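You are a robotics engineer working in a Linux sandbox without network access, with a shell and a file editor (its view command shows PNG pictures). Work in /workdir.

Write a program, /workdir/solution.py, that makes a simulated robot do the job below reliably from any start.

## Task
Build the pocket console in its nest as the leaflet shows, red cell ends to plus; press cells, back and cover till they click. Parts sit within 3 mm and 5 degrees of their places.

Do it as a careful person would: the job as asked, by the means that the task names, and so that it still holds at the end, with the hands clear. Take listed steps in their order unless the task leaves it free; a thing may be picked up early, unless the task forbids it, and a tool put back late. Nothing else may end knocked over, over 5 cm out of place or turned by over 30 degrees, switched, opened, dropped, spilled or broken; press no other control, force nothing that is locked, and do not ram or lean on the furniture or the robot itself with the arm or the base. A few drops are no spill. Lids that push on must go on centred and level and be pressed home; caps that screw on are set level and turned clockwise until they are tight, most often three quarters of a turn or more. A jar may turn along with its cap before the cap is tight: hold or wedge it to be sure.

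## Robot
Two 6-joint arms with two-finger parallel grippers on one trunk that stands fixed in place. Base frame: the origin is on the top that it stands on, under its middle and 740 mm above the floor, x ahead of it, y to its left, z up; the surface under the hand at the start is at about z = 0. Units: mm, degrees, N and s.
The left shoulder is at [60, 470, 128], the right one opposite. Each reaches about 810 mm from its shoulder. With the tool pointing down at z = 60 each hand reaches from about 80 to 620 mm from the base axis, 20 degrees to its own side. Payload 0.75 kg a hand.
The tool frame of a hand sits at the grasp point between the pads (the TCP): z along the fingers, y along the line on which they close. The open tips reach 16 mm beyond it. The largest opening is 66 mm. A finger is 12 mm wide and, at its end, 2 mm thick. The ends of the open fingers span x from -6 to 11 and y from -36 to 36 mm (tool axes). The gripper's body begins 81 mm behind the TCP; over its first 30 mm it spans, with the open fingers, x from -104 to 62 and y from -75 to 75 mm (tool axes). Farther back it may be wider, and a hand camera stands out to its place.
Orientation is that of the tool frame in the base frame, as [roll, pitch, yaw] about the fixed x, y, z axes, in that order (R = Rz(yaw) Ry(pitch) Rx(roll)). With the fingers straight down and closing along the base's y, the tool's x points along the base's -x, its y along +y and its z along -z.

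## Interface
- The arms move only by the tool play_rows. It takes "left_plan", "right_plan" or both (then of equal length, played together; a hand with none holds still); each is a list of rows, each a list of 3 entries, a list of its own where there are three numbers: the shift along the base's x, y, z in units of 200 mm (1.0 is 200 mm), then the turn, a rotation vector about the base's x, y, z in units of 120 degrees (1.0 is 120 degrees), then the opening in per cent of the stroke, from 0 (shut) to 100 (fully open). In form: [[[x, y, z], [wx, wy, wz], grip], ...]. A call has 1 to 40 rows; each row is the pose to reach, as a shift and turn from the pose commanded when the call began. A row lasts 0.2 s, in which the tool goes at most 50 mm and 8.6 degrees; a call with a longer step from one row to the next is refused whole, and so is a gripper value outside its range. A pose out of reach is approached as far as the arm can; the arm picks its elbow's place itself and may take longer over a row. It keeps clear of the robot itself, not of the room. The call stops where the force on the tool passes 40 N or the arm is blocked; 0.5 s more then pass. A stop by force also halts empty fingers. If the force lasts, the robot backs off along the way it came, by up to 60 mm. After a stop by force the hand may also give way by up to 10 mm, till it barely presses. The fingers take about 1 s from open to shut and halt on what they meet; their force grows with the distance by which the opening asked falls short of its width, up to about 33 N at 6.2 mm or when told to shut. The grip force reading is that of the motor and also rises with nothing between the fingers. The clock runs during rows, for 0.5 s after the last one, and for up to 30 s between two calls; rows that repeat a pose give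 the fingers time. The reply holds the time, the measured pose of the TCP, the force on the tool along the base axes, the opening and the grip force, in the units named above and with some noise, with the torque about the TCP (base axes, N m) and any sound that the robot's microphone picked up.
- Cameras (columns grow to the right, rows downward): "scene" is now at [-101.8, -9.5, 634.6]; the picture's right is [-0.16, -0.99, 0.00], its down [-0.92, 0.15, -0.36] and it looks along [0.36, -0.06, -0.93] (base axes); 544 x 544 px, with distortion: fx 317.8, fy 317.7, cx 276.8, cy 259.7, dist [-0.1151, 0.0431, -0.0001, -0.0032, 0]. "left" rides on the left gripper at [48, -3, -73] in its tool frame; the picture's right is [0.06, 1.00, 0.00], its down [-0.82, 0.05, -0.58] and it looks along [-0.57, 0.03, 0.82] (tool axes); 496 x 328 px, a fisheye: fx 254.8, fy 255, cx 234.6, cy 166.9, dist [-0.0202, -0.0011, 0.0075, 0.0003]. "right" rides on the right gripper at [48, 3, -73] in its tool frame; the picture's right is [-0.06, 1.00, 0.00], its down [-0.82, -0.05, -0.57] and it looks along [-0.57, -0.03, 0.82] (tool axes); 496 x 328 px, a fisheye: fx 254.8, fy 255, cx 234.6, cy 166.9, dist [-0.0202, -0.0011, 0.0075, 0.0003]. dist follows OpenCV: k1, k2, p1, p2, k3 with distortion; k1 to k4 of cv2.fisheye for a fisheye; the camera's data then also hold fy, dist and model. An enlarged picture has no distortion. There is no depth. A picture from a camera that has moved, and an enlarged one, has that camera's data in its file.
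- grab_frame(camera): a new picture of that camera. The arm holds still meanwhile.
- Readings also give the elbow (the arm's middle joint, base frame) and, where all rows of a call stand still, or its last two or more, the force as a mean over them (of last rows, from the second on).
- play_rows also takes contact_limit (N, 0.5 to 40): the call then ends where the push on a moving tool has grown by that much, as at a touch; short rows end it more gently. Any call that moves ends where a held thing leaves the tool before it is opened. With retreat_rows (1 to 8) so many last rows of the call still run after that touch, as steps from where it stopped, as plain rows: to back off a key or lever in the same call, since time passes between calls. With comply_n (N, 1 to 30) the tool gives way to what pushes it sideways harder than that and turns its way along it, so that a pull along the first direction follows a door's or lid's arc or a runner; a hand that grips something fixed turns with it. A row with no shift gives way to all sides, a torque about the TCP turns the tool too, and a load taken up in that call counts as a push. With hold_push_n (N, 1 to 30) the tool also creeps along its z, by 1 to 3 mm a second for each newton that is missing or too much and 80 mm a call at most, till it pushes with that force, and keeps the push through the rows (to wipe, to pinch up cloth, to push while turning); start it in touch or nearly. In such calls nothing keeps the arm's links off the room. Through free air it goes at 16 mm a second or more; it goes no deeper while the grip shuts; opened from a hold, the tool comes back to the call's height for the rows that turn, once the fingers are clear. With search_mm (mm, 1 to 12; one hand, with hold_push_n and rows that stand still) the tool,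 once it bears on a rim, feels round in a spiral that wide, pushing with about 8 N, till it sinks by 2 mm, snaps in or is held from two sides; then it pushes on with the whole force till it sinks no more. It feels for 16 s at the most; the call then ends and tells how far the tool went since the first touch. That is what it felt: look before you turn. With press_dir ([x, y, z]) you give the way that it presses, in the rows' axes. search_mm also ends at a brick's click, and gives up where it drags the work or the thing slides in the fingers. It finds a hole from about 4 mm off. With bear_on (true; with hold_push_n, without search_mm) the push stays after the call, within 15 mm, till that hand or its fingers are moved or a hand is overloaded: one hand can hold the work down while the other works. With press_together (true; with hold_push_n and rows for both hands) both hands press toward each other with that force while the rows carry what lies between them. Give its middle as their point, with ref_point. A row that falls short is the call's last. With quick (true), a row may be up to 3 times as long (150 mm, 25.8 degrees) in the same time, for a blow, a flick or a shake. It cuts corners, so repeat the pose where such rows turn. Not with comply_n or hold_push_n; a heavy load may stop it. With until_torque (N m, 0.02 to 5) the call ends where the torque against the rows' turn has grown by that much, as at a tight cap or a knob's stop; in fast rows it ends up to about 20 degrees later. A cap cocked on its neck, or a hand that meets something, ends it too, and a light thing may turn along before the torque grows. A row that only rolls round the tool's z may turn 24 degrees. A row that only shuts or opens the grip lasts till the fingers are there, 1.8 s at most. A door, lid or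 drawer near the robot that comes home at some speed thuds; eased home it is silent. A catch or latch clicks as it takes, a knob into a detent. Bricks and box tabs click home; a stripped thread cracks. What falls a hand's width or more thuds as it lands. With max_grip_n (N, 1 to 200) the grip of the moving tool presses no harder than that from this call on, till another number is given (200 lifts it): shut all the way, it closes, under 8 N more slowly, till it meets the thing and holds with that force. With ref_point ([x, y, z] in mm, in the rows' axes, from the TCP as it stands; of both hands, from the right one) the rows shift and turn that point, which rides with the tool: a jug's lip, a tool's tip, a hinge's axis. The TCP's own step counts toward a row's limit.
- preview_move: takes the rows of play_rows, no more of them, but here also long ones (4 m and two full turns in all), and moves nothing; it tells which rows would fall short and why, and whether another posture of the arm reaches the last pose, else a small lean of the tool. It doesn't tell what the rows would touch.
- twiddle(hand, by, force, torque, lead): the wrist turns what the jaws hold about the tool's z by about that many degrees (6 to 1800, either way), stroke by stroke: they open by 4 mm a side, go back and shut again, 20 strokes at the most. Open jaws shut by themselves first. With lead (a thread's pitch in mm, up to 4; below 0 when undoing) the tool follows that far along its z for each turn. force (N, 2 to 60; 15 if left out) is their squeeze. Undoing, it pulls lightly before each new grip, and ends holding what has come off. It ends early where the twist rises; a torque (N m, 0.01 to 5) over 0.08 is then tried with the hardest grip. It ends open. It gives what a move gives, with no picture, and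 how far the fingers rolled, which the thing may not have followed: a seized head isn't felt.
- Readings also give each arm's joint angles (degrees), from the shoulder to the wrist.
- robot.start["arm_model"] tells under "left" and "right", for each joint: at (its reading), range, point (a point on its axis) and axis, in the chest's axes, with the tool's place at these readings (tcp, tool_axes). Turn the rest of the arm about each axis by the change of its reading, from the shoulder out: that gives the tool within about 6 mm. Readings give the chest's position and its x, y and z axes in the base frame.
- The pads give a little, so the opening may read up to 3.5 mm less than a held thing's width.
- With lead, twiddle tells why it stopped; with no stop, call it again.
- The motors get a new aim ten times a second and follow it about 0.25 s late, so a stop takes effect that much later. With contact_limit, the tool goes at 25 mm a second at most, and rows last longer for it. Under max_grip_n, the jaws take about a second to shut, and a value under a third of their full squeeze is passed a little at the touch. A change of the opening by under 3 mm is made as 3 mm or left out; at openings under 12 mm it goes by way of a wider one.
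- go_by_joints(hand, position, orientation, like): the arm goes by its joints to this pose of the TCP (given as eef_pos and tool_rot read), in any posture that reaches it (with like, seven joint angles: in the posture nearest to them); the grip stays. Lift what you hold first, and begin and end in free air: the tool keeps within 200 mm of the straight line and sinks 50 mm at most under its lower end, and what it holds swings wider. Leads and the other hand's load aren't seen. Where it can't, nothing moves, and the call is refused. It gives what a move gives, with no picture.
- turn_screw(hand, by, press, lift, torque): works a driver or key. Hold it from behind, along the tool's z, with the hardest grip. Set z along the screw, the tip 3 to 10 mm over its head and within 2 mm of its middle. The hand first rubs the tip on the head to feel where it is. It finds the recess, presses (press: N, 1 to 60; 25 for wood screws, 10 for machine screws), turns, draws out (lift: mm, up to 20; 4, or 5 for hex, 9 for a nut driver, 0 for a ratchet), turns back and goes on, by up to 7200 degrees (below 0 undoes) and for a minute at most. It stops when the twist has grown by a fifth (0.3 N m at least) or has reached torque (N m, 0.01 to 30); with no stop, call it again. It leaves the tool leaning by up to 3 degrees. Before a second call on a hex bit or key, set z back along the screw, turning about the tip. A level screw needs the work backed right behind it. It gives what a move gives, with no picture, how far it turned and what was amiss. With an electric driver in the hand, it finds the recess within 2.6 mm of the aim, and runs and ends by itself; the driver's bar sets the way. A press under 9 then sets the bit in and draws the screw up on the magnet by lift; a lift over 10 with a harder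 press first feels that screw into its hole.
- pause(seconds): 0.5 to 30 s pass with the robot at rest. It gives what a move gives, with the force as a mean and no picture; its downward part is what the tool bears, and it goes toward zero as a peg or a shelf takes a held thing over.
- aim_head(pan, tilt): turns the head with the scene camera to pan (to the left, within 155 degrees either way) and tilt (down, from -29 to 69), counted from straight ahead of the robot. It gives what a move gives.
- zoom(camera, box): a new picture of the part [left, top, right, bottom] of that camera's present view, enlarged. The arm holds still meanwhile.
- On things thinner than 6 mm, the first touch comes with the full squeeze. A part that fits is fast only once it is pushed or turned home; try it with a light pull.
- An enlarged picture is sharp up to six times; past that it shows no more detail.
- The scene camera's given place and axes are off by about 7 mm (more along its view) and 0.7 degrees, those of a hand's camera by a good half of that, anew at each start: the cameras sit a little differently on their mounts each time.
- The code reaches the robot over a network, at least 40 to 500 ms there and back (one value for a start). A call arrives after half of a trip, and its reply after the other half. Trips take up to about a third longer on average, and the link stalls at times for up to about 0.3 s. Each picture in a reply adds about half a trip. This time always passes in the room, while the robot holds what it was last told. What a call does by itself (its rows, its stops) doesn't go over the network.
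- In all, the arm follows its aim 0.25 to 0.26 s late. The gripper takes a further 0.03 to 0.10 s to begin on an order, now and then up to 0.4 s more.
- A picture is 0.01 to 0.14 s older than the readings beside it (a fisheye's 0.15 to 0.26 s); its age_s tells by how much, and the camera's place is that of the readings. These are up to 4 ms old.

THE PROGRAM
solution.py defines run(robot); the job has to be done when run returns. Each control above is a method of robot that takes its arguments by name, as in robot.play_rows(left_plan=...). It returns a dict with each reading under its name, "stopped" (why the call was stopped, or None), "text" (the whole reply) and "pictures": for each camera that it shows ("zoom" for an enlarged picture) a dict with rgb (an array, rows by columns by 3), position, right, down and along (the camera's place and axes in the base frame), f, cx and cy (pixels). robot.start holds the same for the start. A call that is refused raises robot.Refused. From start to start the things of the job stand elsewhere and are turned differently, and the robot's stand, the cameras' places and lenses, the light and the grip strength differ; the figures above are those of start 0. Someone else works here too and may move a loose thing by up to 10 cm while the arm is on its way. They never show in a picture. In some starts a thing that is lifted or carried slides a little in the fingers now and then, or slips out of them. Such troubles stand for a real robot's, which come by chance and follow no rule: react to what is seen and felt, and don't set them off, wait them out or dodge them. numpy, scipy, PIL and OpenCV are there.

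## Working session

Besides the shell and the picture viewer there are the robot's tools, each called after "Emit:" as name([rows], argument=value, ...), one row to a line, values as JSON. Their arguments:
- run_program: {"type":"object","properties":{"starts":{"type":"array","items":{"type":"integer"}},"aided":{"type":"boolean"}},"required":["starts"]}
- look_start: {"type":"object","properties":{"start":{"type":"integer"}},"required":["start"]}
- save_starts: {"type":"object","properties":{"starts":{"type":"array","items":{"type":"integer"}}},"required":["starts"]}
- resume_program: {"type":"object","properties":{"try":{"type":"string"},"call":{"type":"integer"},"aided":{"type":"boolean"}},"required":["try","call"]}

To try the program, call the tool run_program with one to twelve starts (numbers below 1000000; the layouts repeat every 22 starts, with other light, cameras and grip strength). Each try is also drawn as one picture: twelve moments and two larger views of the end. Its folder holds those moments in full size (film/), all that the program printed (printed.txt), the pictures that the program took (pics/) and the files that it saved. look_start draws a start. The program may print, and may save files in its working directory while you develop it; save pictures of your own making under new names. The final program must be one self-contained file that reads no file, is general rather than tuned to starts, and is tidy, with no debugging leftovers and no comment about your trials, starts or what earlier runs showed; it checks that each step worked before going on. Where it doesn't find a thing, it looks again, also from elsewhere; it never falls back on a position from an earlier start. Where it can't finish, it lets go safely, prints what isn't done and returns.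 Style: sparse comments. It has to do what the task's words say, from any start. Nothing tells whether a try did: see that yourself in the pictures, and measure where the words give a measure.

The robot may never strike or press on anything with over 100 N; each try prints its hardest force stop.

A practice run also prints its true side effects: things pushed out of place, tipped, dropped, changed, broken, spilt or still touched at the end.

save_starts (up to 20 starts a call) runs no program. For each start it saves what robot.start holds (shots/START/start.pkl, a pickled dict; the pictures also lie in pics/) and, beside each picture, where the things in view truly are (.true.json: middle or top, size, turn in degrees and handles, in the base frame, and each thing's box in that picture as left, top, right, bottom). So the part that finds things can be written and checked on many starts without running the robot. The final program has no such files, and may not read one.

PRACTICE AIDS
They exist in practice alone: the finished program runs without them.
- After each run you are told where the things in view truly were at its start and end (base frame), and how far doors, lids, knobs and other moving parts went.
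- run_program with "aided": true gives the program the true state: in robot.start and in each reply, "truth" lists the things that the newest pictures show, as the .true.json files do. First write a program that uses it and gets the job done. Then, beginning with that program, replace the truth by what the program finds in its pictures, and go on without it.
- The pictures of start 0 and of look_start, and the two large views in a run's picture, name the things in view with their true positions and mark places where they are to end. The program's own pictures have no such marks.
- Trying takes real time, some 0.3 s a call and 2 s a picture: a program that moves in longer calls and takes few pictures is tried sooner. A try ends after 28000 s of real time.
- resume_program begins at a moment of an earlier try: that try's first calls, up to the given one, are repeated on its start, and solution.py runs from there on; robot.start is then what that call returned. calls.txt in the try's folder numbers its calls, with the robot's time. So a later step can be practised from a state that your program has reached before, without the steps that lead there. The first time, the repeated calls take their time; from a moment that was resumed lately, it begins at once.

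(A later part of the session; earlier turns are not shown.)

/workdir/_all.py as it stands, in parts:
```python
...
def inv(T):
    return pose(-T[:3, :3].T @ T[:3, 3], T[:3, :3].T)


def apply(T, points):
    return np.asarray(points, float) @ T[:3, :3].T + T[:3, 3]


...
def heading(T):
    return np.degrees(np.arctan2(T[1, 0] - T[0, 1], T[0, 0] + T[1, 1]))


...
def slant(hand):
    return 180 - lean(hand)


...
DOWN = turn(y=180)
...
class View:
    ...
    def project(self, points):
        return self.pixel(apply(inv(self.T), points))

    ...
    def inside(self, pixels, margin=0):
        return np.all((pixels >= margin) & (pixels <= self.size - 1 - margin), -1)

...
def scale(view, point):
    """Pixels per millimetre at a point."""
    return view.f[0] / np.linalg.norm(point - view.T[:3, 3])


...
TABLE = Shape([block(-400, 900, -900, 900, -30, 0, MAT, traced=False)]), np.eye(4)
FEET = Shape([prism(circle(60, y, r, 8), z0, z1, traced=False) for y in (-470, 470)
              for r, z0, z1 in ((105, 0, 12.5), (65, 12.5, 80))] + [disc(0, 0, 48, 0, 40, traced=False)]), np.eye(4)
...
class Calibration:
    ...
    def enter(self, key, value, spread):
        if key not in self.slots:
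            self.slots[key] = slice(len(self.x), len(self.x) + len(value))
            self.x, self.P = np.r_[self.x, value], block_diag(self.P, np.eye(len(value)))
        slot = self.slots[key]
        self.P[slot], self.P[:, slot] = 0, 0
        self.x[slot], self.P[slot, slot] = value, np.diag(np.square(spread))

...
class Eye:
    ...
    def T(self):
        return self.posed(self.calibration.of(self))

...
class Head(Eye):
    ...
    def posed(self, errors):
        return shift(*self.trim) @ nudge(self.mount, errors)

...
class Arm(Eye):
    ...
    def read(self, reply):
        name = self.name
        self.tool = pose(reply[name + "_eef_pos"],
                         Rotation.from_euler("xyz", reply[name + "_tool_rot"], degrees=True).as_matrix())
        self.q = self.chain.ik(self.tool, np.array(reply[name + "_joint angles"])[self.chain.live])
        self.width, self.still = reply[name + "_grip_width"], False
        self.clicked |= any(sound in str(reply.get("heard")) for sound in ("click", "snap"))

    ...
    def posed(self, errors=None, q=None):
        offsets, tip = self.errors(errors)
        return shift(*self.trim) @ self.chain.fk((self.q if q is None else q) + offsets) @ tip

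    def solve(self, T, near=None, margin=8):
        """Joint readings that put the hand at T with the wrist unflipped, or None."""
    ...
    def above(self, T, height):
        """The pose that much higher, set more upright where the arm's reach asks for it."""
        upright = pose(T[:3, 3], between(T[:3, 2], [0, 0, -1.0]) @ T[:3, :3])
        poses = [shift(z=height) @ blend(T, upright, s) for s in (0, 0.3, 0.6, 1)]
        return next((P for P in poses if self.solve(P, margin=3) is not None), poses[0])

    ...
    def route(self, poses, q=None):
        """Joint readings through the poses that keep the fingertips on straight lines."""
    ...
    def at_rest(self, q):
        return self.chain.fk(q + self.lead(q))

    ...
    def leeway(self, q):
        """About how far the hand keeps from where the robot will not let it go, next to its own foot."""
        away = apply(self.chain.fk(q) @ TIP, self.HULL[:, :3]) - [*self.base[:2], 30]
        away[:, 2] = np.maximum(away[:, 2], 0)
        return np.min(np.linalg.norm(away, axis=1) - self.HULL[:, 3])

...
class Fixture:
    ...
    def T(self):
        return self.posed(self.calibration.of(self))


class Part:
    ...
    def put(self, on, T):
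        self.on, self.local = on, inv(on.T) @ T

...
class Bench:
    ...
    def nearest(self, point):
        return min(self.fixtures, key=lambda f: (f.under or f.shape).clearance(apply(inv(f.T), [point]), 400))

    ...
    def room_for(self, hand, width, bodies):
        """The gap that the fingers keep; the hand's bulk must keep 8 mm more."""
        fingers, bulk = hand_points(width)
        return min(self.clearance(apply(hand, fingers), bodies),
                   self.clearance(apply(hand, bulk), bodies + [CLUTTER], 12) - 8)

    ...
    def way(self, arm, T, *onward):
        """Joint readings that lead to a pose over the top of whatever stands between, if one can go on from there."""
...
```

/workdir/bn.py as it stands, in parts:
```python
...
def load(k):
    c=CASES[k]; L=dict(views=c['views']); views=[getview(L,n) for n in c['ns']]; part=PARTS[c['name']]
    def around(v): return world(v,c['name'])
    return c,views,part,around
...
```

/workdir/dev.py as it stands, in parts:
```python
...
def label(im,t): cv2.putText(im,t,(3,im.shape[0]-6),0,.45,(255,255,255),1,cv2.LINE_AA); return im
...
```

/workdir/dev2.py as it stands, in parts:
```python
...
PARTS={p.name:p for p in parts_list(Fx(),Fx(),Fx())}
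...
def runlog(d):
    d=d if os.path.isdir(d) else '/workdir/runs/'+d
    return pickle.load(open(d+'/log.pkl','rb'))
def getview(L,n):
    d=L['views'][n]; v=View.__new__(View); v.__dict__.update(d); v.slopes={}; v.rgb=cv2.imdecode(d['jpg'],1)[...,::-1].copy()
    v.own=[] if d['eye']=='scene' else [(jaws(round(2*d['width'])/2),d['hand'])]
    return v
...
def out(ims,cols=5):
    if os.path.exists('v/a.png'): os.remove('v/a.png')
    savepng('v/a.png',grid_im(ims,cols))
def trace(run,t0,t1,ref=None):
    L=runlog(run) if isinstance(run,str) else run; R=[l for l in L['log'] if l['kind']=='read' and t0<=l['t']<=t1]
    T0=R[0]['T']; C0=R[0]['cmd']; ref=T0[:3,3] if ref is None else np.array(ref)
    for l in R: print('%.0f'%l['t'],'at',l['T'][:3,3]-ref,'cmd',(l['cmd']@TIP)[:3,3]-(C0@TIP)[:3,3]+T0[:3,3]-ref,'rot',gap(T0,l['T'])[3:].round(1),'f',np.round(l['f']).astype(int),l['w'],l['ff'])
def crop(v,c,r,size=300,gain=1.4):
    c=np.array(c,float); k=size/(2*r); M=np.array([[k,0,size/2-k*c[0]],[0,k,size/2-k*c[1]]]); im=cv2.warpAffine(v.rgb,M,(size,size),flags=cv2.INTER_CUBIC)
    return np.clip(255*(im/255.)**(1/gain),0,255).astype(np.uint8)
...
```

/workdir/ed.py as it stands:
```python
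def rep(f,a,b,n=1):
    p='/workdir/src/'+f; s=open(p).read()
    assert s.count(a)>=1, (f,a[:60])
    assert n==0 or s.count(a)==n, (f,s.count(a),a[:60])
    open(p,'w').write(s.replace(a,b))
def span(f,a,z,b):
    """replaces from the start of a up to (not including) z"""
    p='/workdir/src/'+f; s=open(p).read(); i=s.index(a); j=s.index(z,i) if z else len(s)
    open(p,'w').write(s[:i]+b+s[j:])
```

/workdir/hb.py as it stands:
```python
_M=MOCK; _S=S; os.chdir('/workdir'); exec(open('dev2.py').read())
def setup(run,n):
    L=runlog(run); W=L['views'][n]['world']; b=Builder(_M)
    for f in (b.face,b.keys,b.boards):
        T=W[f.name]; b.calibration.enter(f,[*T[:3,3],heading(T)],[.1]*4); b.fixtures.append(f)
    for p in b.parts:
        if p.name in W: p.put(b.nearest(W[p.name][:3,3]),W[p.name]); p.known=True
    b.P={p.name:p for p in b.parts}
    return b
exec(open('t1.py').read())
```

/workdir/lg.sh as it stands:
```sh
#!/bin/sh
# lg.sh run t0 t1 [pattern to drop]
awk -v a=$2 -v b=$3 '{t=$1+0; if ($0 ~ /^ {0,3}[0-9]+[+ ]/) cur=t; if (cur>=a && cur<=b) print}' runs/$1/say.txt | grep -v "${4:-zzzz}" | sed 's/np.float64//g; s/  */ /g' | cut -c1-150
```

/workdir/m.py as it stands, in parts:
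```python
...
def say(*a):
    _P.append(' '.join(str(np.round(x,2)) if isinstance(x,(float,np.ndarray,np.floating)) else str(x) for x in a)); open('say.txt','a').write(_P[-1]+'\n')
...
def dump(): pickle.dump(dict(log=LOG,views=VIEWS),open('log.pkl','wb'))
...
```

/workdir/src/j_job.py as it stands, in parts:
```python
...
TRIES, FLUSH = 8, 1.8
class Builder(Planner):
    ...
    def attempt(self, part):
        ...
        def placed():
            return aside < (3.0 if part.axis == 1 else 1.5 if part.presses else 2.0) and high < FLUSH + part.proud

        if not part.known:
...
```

View /workdir/v/a.png

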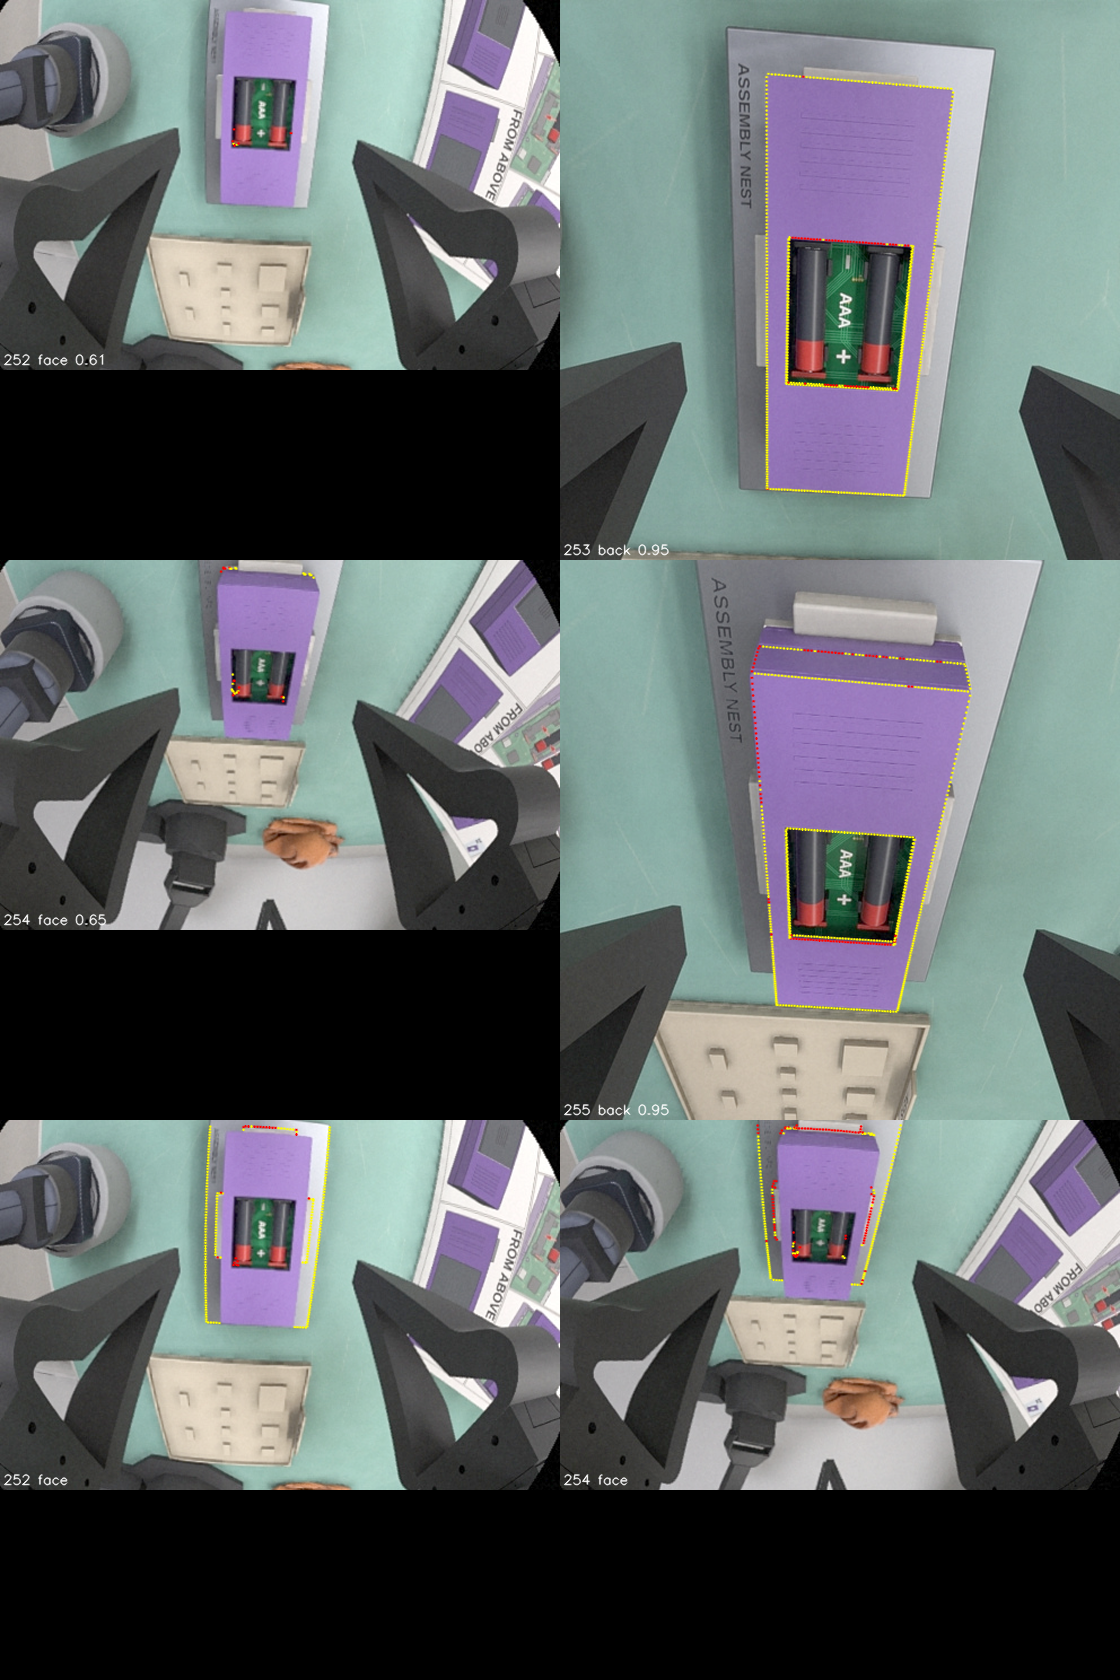

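```bash
cd /workdir; ./lg.sh 025_start46 186 250 "ORACLE\|align\|DRIFT" | head -24;  cat > t.py <<'EOF'
exec(open('dev2.py').read())
L=runlog('025_start46')
from PIL import Image
fs=sorted(glob.glob('runs/025_start46/film/*')); print(fs)
ps=sorted(glob.glob('runs/025_start46/pics/*')); print(len(ps),ps[:4])
P=np.array([364,-234,4.])
ims=[]
for n,d in L['views'].items():
    if n>65 and len(ims)<4:
        v=getview(L,n); uv=v.project(P)
        if v.inside(uv,15) and apply(inv(v.T),P)[2]>0 and d['eye']!='scene':
            r=max(25,60*scale(v,P)); im=crop(v,uv,r,400); ims.append(label(im,f'{n}'))
im=np.array(Image.open(fs[-1]).convert('RGB')); ims.append(cv2.resize(im,(400,int(400*im.shape[0]/im.shape[1]))))
im=np.array(Image.open(fs[-2]).convert('RGB')); ims.append(cv2.resize(im,(400,int(400*im.shape[0]/im.shape[1]))))
out(ims,3)
trace(L,222,240)
EOF
python t.py | sed 's/  */ /g'
```

```text
 188 #60 obs right key tray 0.91 299 [-0.17 1.22 -0.39 -0.15 -0.65 -0.29] [ 0.03 -0.45 0.77]
 188+0 #61 choose_grasp right speaker [0] -> (grip12/6.7 <0.2 0.1 5.4 l170> 20)
 207 #62 obs right key tray 0.75 178 [ 0.91 -1.22 -0.04 -0.27 -0.24 -0.25] [-0.43 0.27 0.44]
 210+2 #63 creep <44.7 -253.3 14.6 l136> [2] -> None [ 1.15 -0.39 -0.56] [-0.6 -0.7 0.1]
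 213+6 #63 guide <48.8 -253.7 10.3 l136> [5] -> -0.45 [-0.11 0.8 0.44] [-1.1 -1. 0.2]
 in hand #64 True [0.92, 0.92] [ 0.17 -0. 0.06 -0.15 0.22 -0.02] at [-0.81 -0.04 0.97] hold z 0.9 w 10.7
 222+4 #64 guide <48.9 -254.5 14.8 l137> [3] -> -1.00 [ 1.79 -0.48 0.34] [0.7 0.6 0.1]
 188+40 #64 pick right speaker [16] -> None
 in hand #65 True [0.94, 0.95] [-0.03 0.01 0.02 -0.1 -0.26 -0.02] at [-0.84 -0.04 0.98] hold z 0.9 w 10.7
 EXTRA {'heard': 'thud'} stopped in row 25 (right hand): the held thing left the tool; the commanded pose is now the measured one
 TEXT heard: thud
 229+8 #65 seat right <-16.0 47.0 22.0 l0> [1] -> !! the right arm was stopped: stopped in row 25 (right hand): the held thing left the tool; the comm
 188+49 #65 attempt speaker [18] -> !! the right arm was stopped: stopped in row 25 (right hand): the held thing left the tool; the commanded pose is 
 237+2 #65 recover [2] -> None
 243 #66 obs scene face 0.74 351 [0.08 0.04 0.01 0.08 0.18 0.02] [-0.04 -0.02 -0.01]
 243 #67 obs scene key tray 0.83 348 [-0.07 0.01 -0.48 -0.14 -0.09 0.08] [ 0.04 -0.05 0.16]
 243 #68 obs scene board tray 0.89 367 [ 0.04 -0.04 0.09 0.01 -0.07 -0.01] [ 0. -0.01 0.03]
 240+3 #68 look_round [1] -> None
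 243+24 #74 study speaker [ 206.46 -208.43 21.64] [7] -> False
 243+545#168 locate speaker [136] -> !! the speaker was not found
 243+545#168 attempt speaker [136] -> !! the speaker was not found
 188+1636#360fit_in speaker [394] -> !! the speaker was not found
['runs/025_start46/film/00_0s.png', 'runs/025_start46/film/01_30s.png', 'runs/025_start46/film/02_85s.png', 'runs/025_start46/film/03_147s.png', 'runs/025_start46/film/04_237s.png', 'runs/025_start46/film/05_380s.png', 'runs/025_start46/film/06_633s.png', 'runs/025_start46/film/07_785s.png', 'runs/025_start46/film/08_986s.png', 'runs/025_start46/film/09_1214s.png', 'runs/025_start46/film/10_1501s.png', 'runs/025_start46/film/11_1832s.png']
728 ['runs/025_start46/pics/000_left.json', 'runs/025_start46/pics/000_left.png', 'runs/025_start46/pics/000_right.json', 'runs/025_start46/pics/000_right.png']
224 at [0. 0. 0.] cmd [0. 0. 0.] rot [0. 0. 0.] f [ 6 -5 -2] 10.7 19.6
225 at [-0.72 -0.19 1.81] cmd [-0.35 0.55 3.61] rot [-0.4 -0.3 0. ] f [ 4 -3 -6] 10.7 19.3
226 at [-0.92 0.01 2.01] cmd [ 0.93 -0.64 3.24] rot [-0.4 -0.3 0. ] f [-1 2 -5] 10.7 18.8
228 at [-1.77 1.03 19.84] cmd [ 0.45 -0.76 21.14] rot [0. 0.2 0.1] f [-1 -1 -3] 10.7 19.4
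229 at [-1.77 1.13 19.94] cmd [ 0.45 -0.76 21.14] rot [ 0. 0.2 -0. ] f [ 0 2 -3] 10.7 18.7
237 at [157.17 45.23 138.3 ] cmd [115.16 246.23 92.55] rot [-0.3 8.3 -4.2] f [ 0 -4 -1] 0.0 25.9
239 at [157.27 45.32 138.4 ] cmd [159.46 34.16 132.99] rot [-0.3 8.3 -4.3] f [ 0 -4 -2] 0.0 25.9
240 at [156.71 45.24 138.11] cmd [159.46 34.16 132.99] rot [-0.3 8.5 -4.2] f [ 0 0 -4] 0.0 25.8
```

View /workdir/v/a.png

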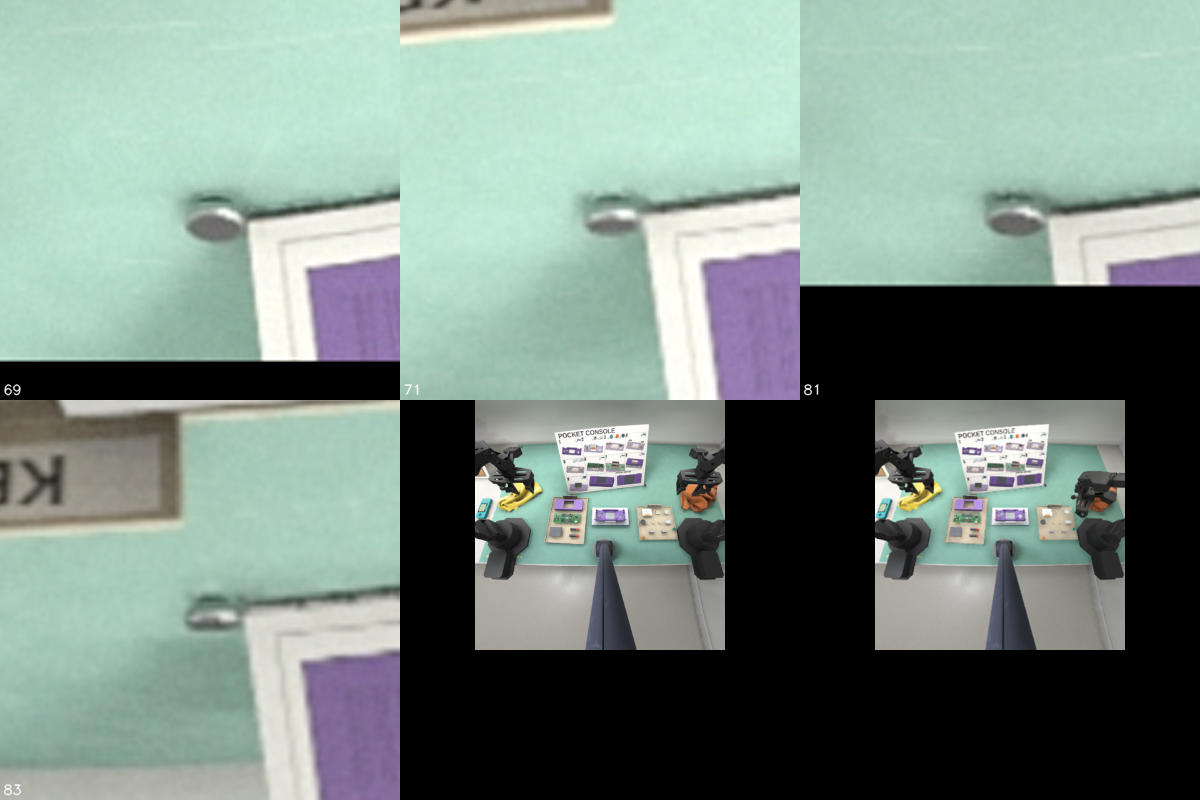

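```bash
cd /workdir; ./lg.sh 025_start46 228 238 | head; cat > e.py <<'EOF'
from ed import *
rep('j_job.py','''            return aside < (3.0 if part.axis == 1 else 1.5 if part.presses else 2.0) and high < FLUSH + part.proud
''','''            return aside < (3.0 if part.presses else 2.0) and high < FLUSH + part.proud
''')
EOF
python e.py; head -c 600 runs/025_start46/calls.txt; grep -h "left the tool" runs/02[0-5]*/say.txt | grep -c EXTRA; cat > t.py <<'EOF'
exec(open('dev2.py').read())
for d in sorted(glob.glob('runs/02[0-5]_start*')):
    try: L=runlog(d)
    except: continue
    log=L['log']
    for i,l in enumerate(log):
        if l['kind']=='read' and l['stopped'] and 'left the tool' in l['stopped']:
            pk=[x for x in log[:i] if x['kind']=='call' and x['name']=='pick'][-1]
            R=[x for x in log[pk['n0']:i] if x['kind']=='read' and x['opening']==0]
            s=open(d+'/say.txt').read()
            import re
            nm=[m.group(2) for m in re.finditer(r'^ *(\d+)\+.*? pick \w+ ([a-z ]+) \[',s,re.M) if abs(int(m.group(1))-pk['t0'])<2]
            print(d[5:],nm,'after',round(l['t']-R[0]['t']),'s from',R[0]['T'][:3,3].round(),'at',l['T'][:3,3].round(),l['stopped'][11:17],l['extra'].get('heard'))
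EOF
python t.py | sed 's/  */ /g'
```

```text
 229+8 #65 seat right <-16.0 47.0 22.0 l0> [1] -> !! the right arm was stopped: stopped in row 25 (right hand): the held thing left the tool; the comm
 237+2 #65 recover [2] -> None
1 1.2 s aim_head
2 1.6 s grab_frame
3 2.4 s preview_move
4 6.6 s play_rows
5 7.7 s go_by_joints
6 8.0 s preview_move
7 10.9 s play_rows
8 11.9 s go_by_joints
9 12.3 s grab_frame
10 13.1 s zoom
11 14.9 s grab_frame
12 15.7 s zoom
13 17.2 s grab_frame
14 18.2 s zoom
15 19.4 s zoom
16 19.9 s zoom
17 20.5 s zoom
18 21.0 s zoom
19 21.6 s zoom
20 22.4 s zoom
21 23.8 s play_rows
22 24.8 s play_rows
23 25.1 s zoom
24 25.6 s zoom
25 29.7 s play_rows
26 30.8 s play_rows
27 31.1 s zoom
28 33.6 s play_rows
29 34.0 s preview_move
30 36.4 s play_rows
31 37.5 s play_rows
32 37.8 s grab_frame
33 39.2 s previe20
020_start0 ['speaker'] after 11 s from [ 103. -338. 9.] at [140. -93. 50.] row 11 None
020_start12 ['orange key'] after 17 s from [ 205. -182. 10.] at [ 165. -263. 18.] row 2 None
020_start17 ['teal key'] after 11 s from [ 115. -189. 10.] at [ 166. -253. 50.] row 18 None
020_start3 ['oval pad'] after 9 s from [ 136. -320. 14.] at [165. -38. 47.] row 13 None
020_start7 ['board'] after 8 s from [148. 212. 13.] at [112. 17. 49.] row 10 None
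021_start0 ['speaker'] after 21 s from [ 101. -337. 9.] at [160. 17. 36.] row 7 None
021_start0 ['cross key'] after 14 s from [ 147. -372. 10.] at [ 123. -232. 47.] row 20 None
021_start1 ['board'] after 16 s from [138. 226. 14.] at [169. -29. 41.] row 7 None
021_start11 ['round pad'] after 12 s from [ 176. -273. 14.] at [167. -62. 50.] row 18 None
021_start2 ['cover'] after 10 s from [ 90. 236. 17.] at [137. 95. 64.] row 14 None
021_start6 ['screen'] after 10 s from [ 199. -218. 13.] at [ 185. -117. 47.] row 10 None
022_start12 ['board'] after 10 s from [154. 218. 14.] at [140. 136. 46.] row 9 None
022_start15 ['back'] after 13 s from [204. 199. 13.] at [121. -9. 61.] row 20 None
022_start3 ['board'] after 18 s from [160. 197. 13.] at [169. -27. 41.] row 5 None
022_start6 ['cover'] after 14 s from [ 69. 230. 16.] at [172. -20. 67.] row 23 None
023_start41 ['orange key'] after 15 s from [ 82. -196. 11.] at [136. -57. 52.] row 16 None
024_start15 ['cover'] after 16 s from [ 53. 232. 16.] at [197. 130. 141.] row 28 thud
025_start46 ['speaker'] after 16 s from [ 49. -255. 10.] at [ 205. -209. 151.] row 25 thud
025_start56 ['oval pad'] after 13 s from [ 139. -323. 14.] at [ 162. -139. 50.] row 16 None
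025_start57 ['cover'] after 13 s from [ 98. 284. 16.] at [165. -7. 63.] row 25 None
```

```bash
cd /workdir; cat hb.py | tail -5; cat t1.py | head -30; grep -n "def setup" -A22 *.py exp/*.py | head -50
```

```text
    for p in b.parts:
        if p.name in W: p.put(b.nearest(W[p.name][:3,3]),W[p.name]); p.known=True
    b.P={p.name:p for p in b.parts}
    return b
exec(open('t1.py').read())
b=setup('023_start41',120); p=b.P['orange key']; arm=b.right; arm.calibrated=b.left.calibrated=True
b.park(b.left); b.park(arm)
for spot in ((72,-68),(62,-40),(90,0),(20,-90),(280,-30),(290,-200),(100,-420)):
  pt=np.r_[spot,6.]; a=b.arm_for(p,pt); res=[]
  for sl in (15,50):
    try: res.append((b.view_from(a,pt,115,YAWS,sl),round(slant(a.T))))
    except Trouble as e: res.append('none')
  b.park(a)
  for yaw in (0,60,120,180,240,300):
    T=shift(*spot,0)@turn(z=yaw)@turn(y=90)@shift(z=-5.5); T=shift(z=-apply(T,p.points)[:,2].min())@T; p.put(b.face,T)
    try:
        g,local,op=b.choose_grasp(a,p); h=p.T@local; r=b.resting(a,p,inv(local),g.width); res.append((g.width,round(slant(h)),None if r is None else round(lean(r))))
    except Trouble as e: res.append('no way')
  print(spot,a.name,res)
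hb.py:2:def setup(run,n):
hb.py-3-    L=runlog(run); W=L['views'][n]['world']; b=Builder(_M)
hb.py-4-    for f in (b.face,b.keys,b.boards):
hb.py-5-        T=W[f.name]; b.calibration.enter(f,[*T[:3,3],heading(T)],[.1]*4); b.fixtures.append(f)
hb.py-6-    for p in b.parts:
hb.py-7-        if p.name in W: p.put(b.nearest(W[p.name][:3,3]),W[p.name]); p.known=True
hb.py-8-    b.P={p.name:p for p in b.parts}
hb.py-9-    return b
hb.py-10-exec(open('t1.py').read())
--
m_loose2.py:11:def setup(items,build,P):
m_loose2.py-12-    obs=[];poses={};ims=[]
m_loose2.py-13-    for g,(s,name,ns,T,k) in enumerate(items):
m_loose2.py-14-        V=[getview(LL[s],n) for n in ns]; sh=build(NS(**P),k)
m_loose2.py-15-        if T is None: T=max([l for l in LL[s]['log'] if l['kind']=='fit' and ns[0] in l['views'] and l['name']==name],key=lambda l:l['score'])['T']
m_loose2.py-16-        F=fit(V,sh,T,lambda v:world(v,name),1.5,(3,3,3,12,12,12),slack=.25); print(s,name,'%.2f'%F.score,F.T[:3,3],F.T[:3,2])
m_loose2.py-17-        for v in V:
m_loose2.py-18-            G=fit([v],sh,F.T,world(v,name),.5,(.3,.3,.3,.3,.3,.3)); v.T=shift(*(F.T[:3,3]-G.T[:3,3]))@v.T; obs.append((v,k,g,world(v,name)))
m_loose2.py-19-        poses[g]=F.T
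m_loose2.py-20-    P,poses=bundle2(obs,build,P,poses,reaches=(.8,.6,.4,.3,.25,.2))
m_loose2.py-21-    for v,k,g,o in obs:
m_loose2.py-22-        sh=build(NS(**P),k); c=v.project(apply(poses[g],sh.middle)); r=1.25*sh.size*scale(v,poses[g][:3,3]); K=250/(2*r)
m_loose2.py-23-        im=overlay(v,[(sh,poses[g])],o,k=K,count=120,gain=1.5); ims.append(cv2.getRectSubPix(im,(250,250),tuple(map(float,c*K))))
m_loose2.py-24-    return ims
m_loose2.py-25-if __name__=='__main__':
m_loose2.py-26-    c=lambda s,n:max([l for l in LL[s]['log'] if l['kind']=='fit' and n in l['views'] and l['name']=='speaker'],key=lambda l:l['score'])['T']
m_loose2.py-27-    T2=c(2,16); m=apply(T2,[0,0,4]); T2=shift(*m)@pose(R=between([0,0,1],unit([-.79,0,.61])))@shift(z=-4); T7=shift(*apply(c(7,16),[0,0,4])[:2],4.2)
m_loose2.py-28-    ims=setup([(7,'speaker',(16,18,20),T7,0),(2,'speaker',(16,18,20,34),T2,0)],spk,dict(R=9,h1=3.5,h2=4.5,r=5.8,h3=8,rd=4.3,ru=7.5))
m_loose2.py-29-    ims+=setup([(17,'teal key',(16,18,20),None,TEAL),(17,'orange key',(22,24,26),None,ORANGE),(0,'orange key',(22,24,26,36),None,ORANGE),(7,'orange key',(28,30,32),None,ORANGE),(2,'orange key',(22,24,26),None,ORANGE)],key,dict(r0=4,hc=.8,r1=4.83,h1=5.4,R=6.32,h2=11,ri=4.34,hi=8.3))[1:9]
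m_loose2.py-30-    ims+=setup([(17,'cross key',(28,30,32),None,0),(7,'cross key',(34,36,38),None,0),(2,'cross key',(28,30,32),None,0)],crs,dict(L=20.8,w=6.8,h1=5.5,R=12.5,h2=11,ri=9.55,hi=8.2))
m_loose2.py-31-    out(ims,6)
```

```bash
cd /workdir; grep -n "def preview_move" -A14 mock.py; cat > t1.py <<'EOF'
import pickle
C=[]
for d in sorted(glob.glob('runs/02[45]_start*')):
    if d.endswith(('55','start11')): continue
    L=runlog(d); log=L['log']
    for i,l in enumerate(log):
        if l['kind']=='call' and l['name']=='pick':
            R=[x for x in log[l['n0']:i] if x['kind']=='read']
            if not R or R[-1]['opening']!=0: continue
            nxt=[x for x in log[i:i+60] if x['kind']=='read']
            far=[x for x in nxt[:8] if np.linalg.norm(x['T'][:3,3]-R[-1]['T'][:3,3])>25 and x['opening']==0]
            if not far: continue
            far=[x for x in far if x['t']<far[0]['t']+12 and x['T'][2,3]<75]
            if not far: continue
            n=max(k for k,v in L['views'].items() if v['t']<=R[-1]['t']+1.5 and v['t']<far[0]['t']); v=L['views'][n]
            name=min([k for k in v['world'] if k in PARTS],key=lambda k:np.linalg.norm(v['world'][k][:3,3]-v['hand'][:3,3]))
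            C.append(dict(run=d[5:],t=l['t'],world=v['world'],hand=v['hand'],goal=far[0]['T'],arm=R[-1]['arm'],name=name,w=R[-1]['w'],dt=far[0]['t']-R[-1]['t']))
pickle.dump(C,open('carries.pkl','wb')); print(len(C))
EOF
OMP_NUM_THREADS=1 python mock.py 2 x hb.py | tail -3; cat > t1.py <<'EOF'
import pickle
C=pickle.load(open('carries.pkl','rb')); b=setup('025_start46',65); H=[]
for c in C:
    W=c['world']
    for f in b.fixtures: T=W[f.name]; b.calibration.enter(f,[*T[:3,3],heading(T)],[.1]*4)
    for p in b.parts:
        p.on=None
        if p.name in W: p.put(b.nearest(W[p.name][:3,3]),W[p.name])
    arm=getattr(b,c['arm']); p=b.P[c['name']]
    q=arm.solve(c['hand'],margin=0)
    if q is None: continue
    arm.q=q; arm.width=c['w']; arm.command=arm.at_rest(q); p.put(arm,W[p.name]); arm.load=p
    arm.can_follow=lambda path,arm=arm: all(arm.leeway(q)>min(3,arm.leeway(arm.q)-2,arm.leeway(path[-1])-2) for q in path)
    path=b.way(arm,c['goal']); arm.load=None
    if path is None: print(c['run'],c['name'],'none'); continue
    z=max(arm.posed(q=q)[2,3] for q in path); H.append(z)
    if z>80: print(c['run'],round(c['t']),c['name'],round(z),len(path),'dt',round(c['dt']),c['hand'][:3,3].round(),round(slant(c['hand'])),c['goal'][:3,3].round(),round(slant(c['goal'])),q.round(),path[-1].round())
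print(np.percentile(H,[10,50,80,90,95,100]),len(H))
EOF
OMP_NUM_THREADS=1 python mock.py 2 x hb.py | sed 's/  */ /g' | tail -40
```

```text
58:    def preview_move(s,**k):
59-        n=[x for x in k if x.endswith('_plan')][0]; a=s.A[n[:-5]]; assert len(k[n])<=40; json.dumps(k)
60-        for d,w,_ in k[n]:
61-            H=nudge(a.cmd,np.r_[np.array(d)*200,np.array(w)*120])@TIP
62-            c=apply(H,Arm.HULL[:,:3])-[*a.ch.point[1][:2],30]; c[:,2]=np.maximum(c[:,2],0)
63-            if np.min(np.linalg.norm(c,axis=1)-Arm.HULL[:,3])<0: return {'text':'would fall short: no clear posture'}
64-        return {'text':'every row is in reach'}
65-    def pause(s,seconds): s.t+=seconds; return s.reply()
66-    def go_by_joints(s,hand,position,orientation,like):
67-        a=s.A[hand]; a.cmd=pose(position,Rotation.from_euler('xyz',orientation,degrees=True).as_matrix()); s.t+=1; return s.reply()
68-    def aim_head(s,pan,tilt): return s.reply()
69-    def play_rows(s,**k):
70-        n=[x for x in k if x.endswith('_plan')][0]; rows=k[n]; a=s.A[n[:-5]]; C=last=a.cmd; assert 1<=len(rows)<=40; json.dumps(k)
71-        click=False; turned=any(np.any(w) and np.abs(w).max()>1e-7 for _,w,_ in rows); size=min(1,.3+np.linalg.norm(rows[-1][0])*200/3)
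72-        a.jit=rng.uniform(-.35,.35,3) if turned else np.clip(a.jit+rng.normal(size=3)*.07*size,-.4,.4); a.mid+=rng.normal(size=6)*.03-.1*a.mid
294
024_start38 1302 near cell 160 42 dt 10 [ 62. 181. 35.] 0 [149. -29. 73.] 1 [ 90. -1. 128. -0. 53. 18.] [ 80. 33. 68. 1. 78. -12.]
024_start40 357 teal key 160 41 dt 11 [ 51. -154. 31.] 1 [169. 17. 56.] 1 [ 92. 3. 123. 0. 53. 3.] [ 78. 31. 75. 0. 73. -87.]
024_start40 991 far cell 160 39 dt 11 [ 85. 174. 36.] 1 [177. -25. 63.] 1 [ 85. 0. 126. 0. 55. -12.] [ 77. 34. 69. -0. 76. -14.]
024_start40 1119 near cell 160 43 dt 12 [ 54. 176. 37.] 1 [151. -25. 60.] 0 [ 91. -0. 126. 0. 55. -6.] [ 80. 34. 70. 0. 77. -11.]
024_start41 703 orange key 160 41 dt 12 [ 81. -195. 36.] 10 [166. 27. 72.] 10 [ 86. 2. 124. -0. 63. -0.] [78. 43. 51. 0. 95. 3.]
024_start41 1494 far cell 160 40 dt 13 [ 74. 148. 13.] 9 [185. -32. 62.] 10 [ 87. 2. 131. 1. 38. -3.] [ 75. 29. 78. 3. 64. -18.]
024_start41 1630 far cell 160 43 dt 24 [186. -32. 41.] 1 [ 73. 150. 62.] 4 [ 76. 36. 69. 0. 73. -15.] [ 87. -2. 122. 0. 55. -2.]
024_start41 3793 far cell 160 38 dt 12 [ 74. 141. 47.] 13 [186. -33. 64.] 10 [ 87. -4. 130. 1. 41. -2.] [ 75. 29. 77. 4. 64. -19.]
024_start5 392 teal key 160 52 dt 14 [ 75. -344. 35.] 18 [188. 9. 41.] 18 [ 84. -18. 148. -1. 67. -1.] [ 81. 40. 63. -14. 86. -51.]
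024_start5 1003 near cell 160 39 dt 10 [ 75. 147. 38.] 10 [162. -31. 61.] 9 [ 87. -2. 129. 1. 43. -4.] [ 78. 28. 80. 3. 63. -14.]
024_start9 408 teal key 160 41 dt 10 [ 122. -221. 35.] 1 [175. 11. 72.] 0 [ 77. -8. 135. -2. 52. 65.] [ 77. 30. 73. 1. 77. -89.]
024_start9 493 orange key 160 55 dt 14 [ 48. -201. 43.] 1 [166. 28. 45.] 3 [ 93. -6. 132. -0. 53. -4.] [ 78. 37. 67. -2. 80. 154.]
024_start9 1014 far cell 160 41 dt 10 [ 73. 180. 37.] 2 [183. -29. 65.] 0 [ 87. -1. 127. -0. 55. -3.] [ 76. 36. 65. 0. 79. -15.]
024_start9 1082 near cell 160 44 dt 12 [ 41. 180. 36.] 2 [155. -30. 62.] 1 [ 94. -1. 127. -0. 55. 4.] [ 79. 34. 69. 0. 76. -12.]
024_start9 1252 cover 160 47 dt 13 [ 60. 273. 41.] 1 [168. -30. 68.] 0 [ 90. -19. 145. -0. 54. -0.] [ 78. 35. 66. -0. 79. -13.]
025_start30 861 far cell 160 38 dt 10 [ 85. 143. 39.] 9 [186. -30. 64.] 10 [ 86. -1. 127. -0. 44. 2.] [ 75. 28. 79. 2. 63. -16.]
025_start30 934 near cell 170 60 dt 15 [ 52. 138. 37.] 9 [160. -30. 62.] 10 [ 92. -0. 126. -2. 44. 10.] [ 78. 27. 81. 2. 62. -13.]
025_start30 1098 cover 160 45 dt 12 [ 59. 234. 42.] 0 [171. -29. 67.] 0 [ 90. -12. 138. -0. 54. 6.] [ 78. 35. 66. -0. 79. -12.]
025_start41 700 orange key 160 41 dt 12 [ 82. -194. 37.] 1 [169. 26. 72.] 4 [ 85. -4. 131. 1. 52. -9.] [ 77. 31. 72. 3. 74. -43.]
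025_start41 1457 far cell 160 39 dt 12 [ 75. 147. 37.] 8 [185. -31. 61.] 9 [ 87. -1. 128. 1. 45. -3.] [ 75. 29. 78. 3. 63. -17.]
025_start41 1643 near cell 160 41 dt 12 [ 43. 145. 36.] 8 [159. -32. 64.] 9 [ 94. -0. 127. -1. 45. 5.] [ 78. 28. 79. 2. 63. -14.]
025_start41 1898 cover 160 47 dt 16 [ 59. 241. 16.] 1 [172. -31. 67.] 0 [ 91. -9. 141. -1. 48. 1.] [ 77. 35. 65. 0. 79. -13.]
025_start44 1629 far cell 160 38 dt 11 [ 92. 153. 36.] 0 [188. -29. 61.] 1 [ 84. 3. 122. -0. 55. -9.] [ 76. 35. 68. 0. 76. -14.]
025_start44 1738 near cell 160 41 dt 11 [ 58. 154. 37.] 1 [163. -30. 64.] 0 [ 91. 3. 122. -0. 55. -3.] [ 78. 35. 67. 0. 78. -12.]
025_start45 1479 far cell 160 41 dt 12 [ 79. 181. 36.] 0 [183. -30. 65.] 1 [ 86. -2. 128. 0. 53. -7.] [ 76. 34. 67. -0. 77. -14.]
025_start45 1584 near cell 160 44 dt 14 [ 46. 184. 36.] 0 [157. -29. 63.] 1 [ 93. -2. 129. -0. 53. -0.] [ 79. 33. 70. -0. 76. -12.]
025_start48 231 speaker 160 42 dt 13 [ 57. -170. 15.] 0 [150. 18. 58.] 0 [ 90. 2. 128. -0. 49. 89.] [79. 32. 74. -0. 75. 78.]
025_start48 690 cross key 160 54 dt 16 [ 96. -157. 34.] 25 [165. -78. 44.] 19 [ 80. 19. 104. 5. 82. -41.] [ 81. 26. 89. -12. 81. 145.]
025_start48 1263 far cell 160 38 dt 11 [ 73. 141. 38.] 9 [177. -25. 62.] 10 [ 87. -1. 127. 1. 44. -6.] [ 76. 27. 82. 2. 61. -15.]
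025_start48 1371 near cell 160 40 dt 11 [ 41. 144. 38.] 9 [150. -26. 73.] 11 [ 93. -1. 128. -0. 44. 2.] [ 79. 25. 83. 2. 62. -12.]
025_start48 1634 cover 160 45 dt 14 [ 61. 236. 41.] 0 [164. -26. 67.] 0 [ 90. -12. 138. -0. 53. -2.] [ 78. 33. 69. 0. 77. -12.]
025_start50 333 teal key 160 51 dt 14 [ 77. -331. 36.] 9 [185. 12. 43.] 10 [ 81. -23. 150. 1. 62. 4.] [ 80. 33. 74. -10. 73. -82.]
025_start50 1000 near cell 160 39 dt 10 [ 68. 136. 38.] 18 [162. -30. 61.] 20 [ 91. -4. 133. -6. 34. 15.] [ 77. 22. 92. 4. 46. -15.]
025_start51 943 far cell 160 41 dt 10 [ 84. 184. 36.] 1 [187. -27. 62.] 1 [ 85. -2. 129. 1. 52. -21.] [ 76. 35. 68. 0. 77. -14.]
025_start51 1055 near cell 160 44 dt 12 [ 52. 193. 35.] 0 [161. -29. 60.] 0 [ 92. -3. 131. -0. 53. -14.] [ 78. 34. 69. 0. 76. -11.]
025_start56 1211 far cell 160 40 dt 11 [ 88. 180. 38.] 0 [178. -27. 62.] 1 [ 85. -2. 128. 0. 53. -16.] [ 77. 34. 69. 0. 76. -14.]
025_start56 1337 near cell 160 43 dt 13 [ 57. 185. 38.] 0 [152. -28. 61.] 0 [ 91. -2. 129. -0. 54. -9.] [ 80. 34. 70. -0. 76. -11.]
025_start57 1063 far cell 160 42 dt 10 [ 81. 190. 38.] 1 [182. -26. 63.] 1 [ 86. -2. 129. 0. 55. -25.] [ 77. 35. 68. -1. 77. -13.]
025_start57 1141 near cell 160 44 dt 12 [ 50. 198. 37.] 1 [157. -27. 61.] 0 [ 92. -4. 131. -0. 53. -19.] [ 79. 34. 69. -0. 77. -11.]
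[ 48.03 53.02 67.56 160. 160. 170. ] 294
```

```bash
cd /workdir; cat > t1.py <<'EOF'
import pickle
C=pickle.load(open('carries.pkl','rb')); b=setup('025_start46',65); H=[]
def prep(c):
    W=c['world']
    for f in b.fixtures: T=W[f.name]; b.calibration.enter(f,[*T[:3,3],heading(T)],[.1]*4)
    for p in b.parts:
        p.on=None
        if p.name in W: p.put(b.nearest(W[p.name][:3,3]),W[p.name])
    arm=getattr(b,c['arm']); p=b.P[c['name']]
    q=arm.solve(c['hand'],margin=0)
    arm.q=q; arm.width=c['w']; arm.command=arm.at_rest(q); p.put(arm,W[p.name]); arm.load=p
    return arm
for c in C:
    if (c['run'],round(c['t'])) not in (('025_start57',1063),('025_start48',1634),('025_start41',700),('025_start50',333)): continue
    arm=prep(c); T=c['goal']; print(c['run'],c['name'])
    for floor in (50,70):
        try: path=arm.route([arm.above(arm.T,max(1,floor-arm.T[2,3])),arm.above(T,max(1,floor-T[2,3])),T])
        except NoWay as e: print(e); continue
        hands=[arm.posed(q=q) for q in [arm.q]+path]
        print(' z',[round(P[2,3]) for P in hands]); print(' room',[round(b.room_for(P,round(arm.width),[TABLE,FEET])) for P in hands]); print(' lee',[round(arm.leeway(q)) for q in path])
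        print(' slant',[round(slant(P)) for P in hands]); print(' head',[round(heading(P@DOWN)) for P in hands])
    arm.load=None
EOF
OMP_NUM_THREADS=1 python mock.py 2 x hb.py | sed 's/  */ /g;s/,//g' | tail -50
```

```text
025_start41 orange key
 z [37 48 50 51 53 54 55 57 58 59 61 62 63 65 66 67 69 70 71 72 73 72 72]
 room [4 4 4 4 4 4 4 0 -8 -14 -17 -16 -11 -4 2 4 4 4 4 4 4 4 4]
 lee [144 145 156 168 180 191 203 214 226 238 250 261 273 285 297 309 321 333 343 345 345 345]
 slant [1 1 1 1 1 1 1 2 2 2 2 2 2 3 3 3 3 3 4 4 4 4 4]
 head [94 94 94 95 97 98 100 101 103 104 106 107 109 110 112 113 115 116 118 119 119 119 119]
 z [37 48 59 68 70 70 70 70 71 71 71 71 71 71 72 72 72 72 72 72 73 73 73 72 72]
 room [4 4 4 4 4 4 4 4 4 0 -8 -14 -17 -16 -11 -4 2 4 4 4 4 4 4 4 4]
 lee [144 147 150 150 161 173 184 196 207 219 230 242 253 264 276 287 299 310 322 333 343 345 345 345]
 slant [1 1 1 1 1 1 1 1 1 2 2 2 2 2 2 3 3 3 3 3 4 4 4 4 4]
 head [94 94 94 94 94 95 97 98 100 101 103 104 106 107 109 110 112 113 115 116 118 119 119 119 119]
025_start48 cover
 z [41 49 50 51 52 53 53 54 55 56 57 58 59 60 60 61 62 63 64 65 66 67 67 68 68 67 67]
 room [4 4 4 4 4 4 4 4 4 4 -4 -9 -9 -3 2 4 4 4 4 4 4 4 4 4 4 4 4]
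 lee [107 107 119 131 142 155 167 179 191 204 216 228 240 253 265 278 290 303 315 328 341 353 364 366 366 366]
 slant [0 0 0 0 0 0 0 0 0 0 0 0 0 0 0 0 0 0 0 0 0 0 0 0 0 0 0]
 head [-92 -92 -92 -92 -92 -92 -92 -92 -92 -91 -91 -91 -91 -91 -91 -91 -91 -91 -91 -90 -90 -90 -90 -90 -90 -90 -90]
 z [41 51 60 69 70 70 70 70 70 70 70 70 70 70 70 70 70 70 70 70 70 70 70 70 70 70 70 68 67]
 room [4 4 4 4 4 4 4 4 4 4 4 4 -4 -9 -9 -3 2 4 4 4 4 4 4 4 4 4 4 4 4]
 lee [107 110 113 113 124 136 147 159 171 183 195 207 219 231 244 256 268 280 292 305 317 329 342 354 365 367 366 366]
 slant [0 0 0 0 0 0 0 0 0 0 0 0 0 0 0 0 0 0 0 0 0 0 0 0 0 0 0 0 0]
 head [-92 -92 -92 -92 -92 -92 -92 -92 -92 -92 -92 -91 -91 -91 -91 -91 -91 -91 -91 -91 -91 -90 -90 -90 -90 -90 -90 -90 -90]
025_start50 teal key
 z [36 43 49 50 50 50 50 50 50 50 50 50 50 50 50 50 50 50 50 50 50 50 50 50 50 50 50 50 50 50 50 44 43]
 room [4 4 4 4 4 4 4 4 4 4 4 4 4 4 4 4 4 4 4 4 4 4 4 3 1 -1 -1 1 2 4 4 4 4]
 lee [22 24 24 39 51 61 72 82 92 103 114 125 135 146 158 169 180 192 203 214 225 235 246 257 268 279 291 302 312 314 313 312]
 slant [9 9 9 9 9 9 8 8 8 8 7 7 7 7 7 7 7 7 7 7 7 8 8 8 8 9 9 9 10 10 10 10 10]
 head [77 77 77 77 80 84 87 91 94 97 101 104 108 111 115 118 121 125 128 132 135 138 142 145 148 152 155 158 162 165 165 165 165]
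 z [36 47 59 68 70 70 70 70 70 70 70 70 70 70 70 70 70 70 70 70 70 70 70 70 70 70 70 70 70 70 70 70 57 45 43]
 room [4 4 4 4 4 4 4 4 4 4 4 4 4 4 4 4 4 4 4 4 4 4 4 4 3 1 -1 -1 1 2 4 4 4 4 4]
 lee [23 28 32 33 47 59 69 79 89 99 109 120 130 141 152 163 174 185 196 208 219 231 242 253 263 274 285 297 308 318 320 316 313 312]
 slant [9 9 9 9 9 9 9 8 8 8 8 7 7 7 7 7 7 7 7 7 7 7 8 8 8 8 9 9 9 10 10 10 10 10 10]
 head [77 77 77 77 77 80 84 87 90 94 97 101 104 108 111 115 118 121 125 128 132 135 138 142 145 148 152 155 158 162 165 165 165 165 165]
025_start57 far cell
 z [38 48 50 51 52 52 53 54 55 56 56 57 58 59 60 60 61 62 63 63 64 64 63 63]
 room [4 4 4 4 4 4 4 2 -9 -14 -11 -2 4 4 4 4 4 4 4 4 4 4 4 4]
 lee [139 140 152 164 177 190 202 215 227 240 252 265 278 290 303 316 329 342 355 366 368 368 368]
 slant [1 1 1 1 1 1 1 1 1 1 1 1 1 1 1 1 1 1 1 1 1 1 1 1]
 head [-111 -111 -111 -110 -108 -107 -106 -105 -104 -103 -102 -100 -99 -98 -97 -96 -95 -94 -92 -91 -90 -90 -90 -90]
 z [38 48 59 68 70 70 70 70 70 70 70 70 70 70 70 70 70 70 70 70 70 70 70 70 64 63]
 room [4 4 4 4 4 4 4 4 4 2 -9 -14 -11 -2 4 4 4 4 4 4 4 4 4 4 4 4]
 lee [139 142 145 145 157 169 181 193 206 218 231 244 256 269 281 294 306 319 331 344 357 368 369 368 368]
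 slant [1 1 1 1 1 1 1 1 1 1 1 1 1 1 1 1 1 1 1 1 1 1 1 1 1 1]
 head [-111 -111 -111 -111 -111 -110 -108 -107 -106 -105 -104 -103 -102 -100 -99 -98 -97 -96 -95 -94 -92 -91 -90 -90 -90 -90]
```

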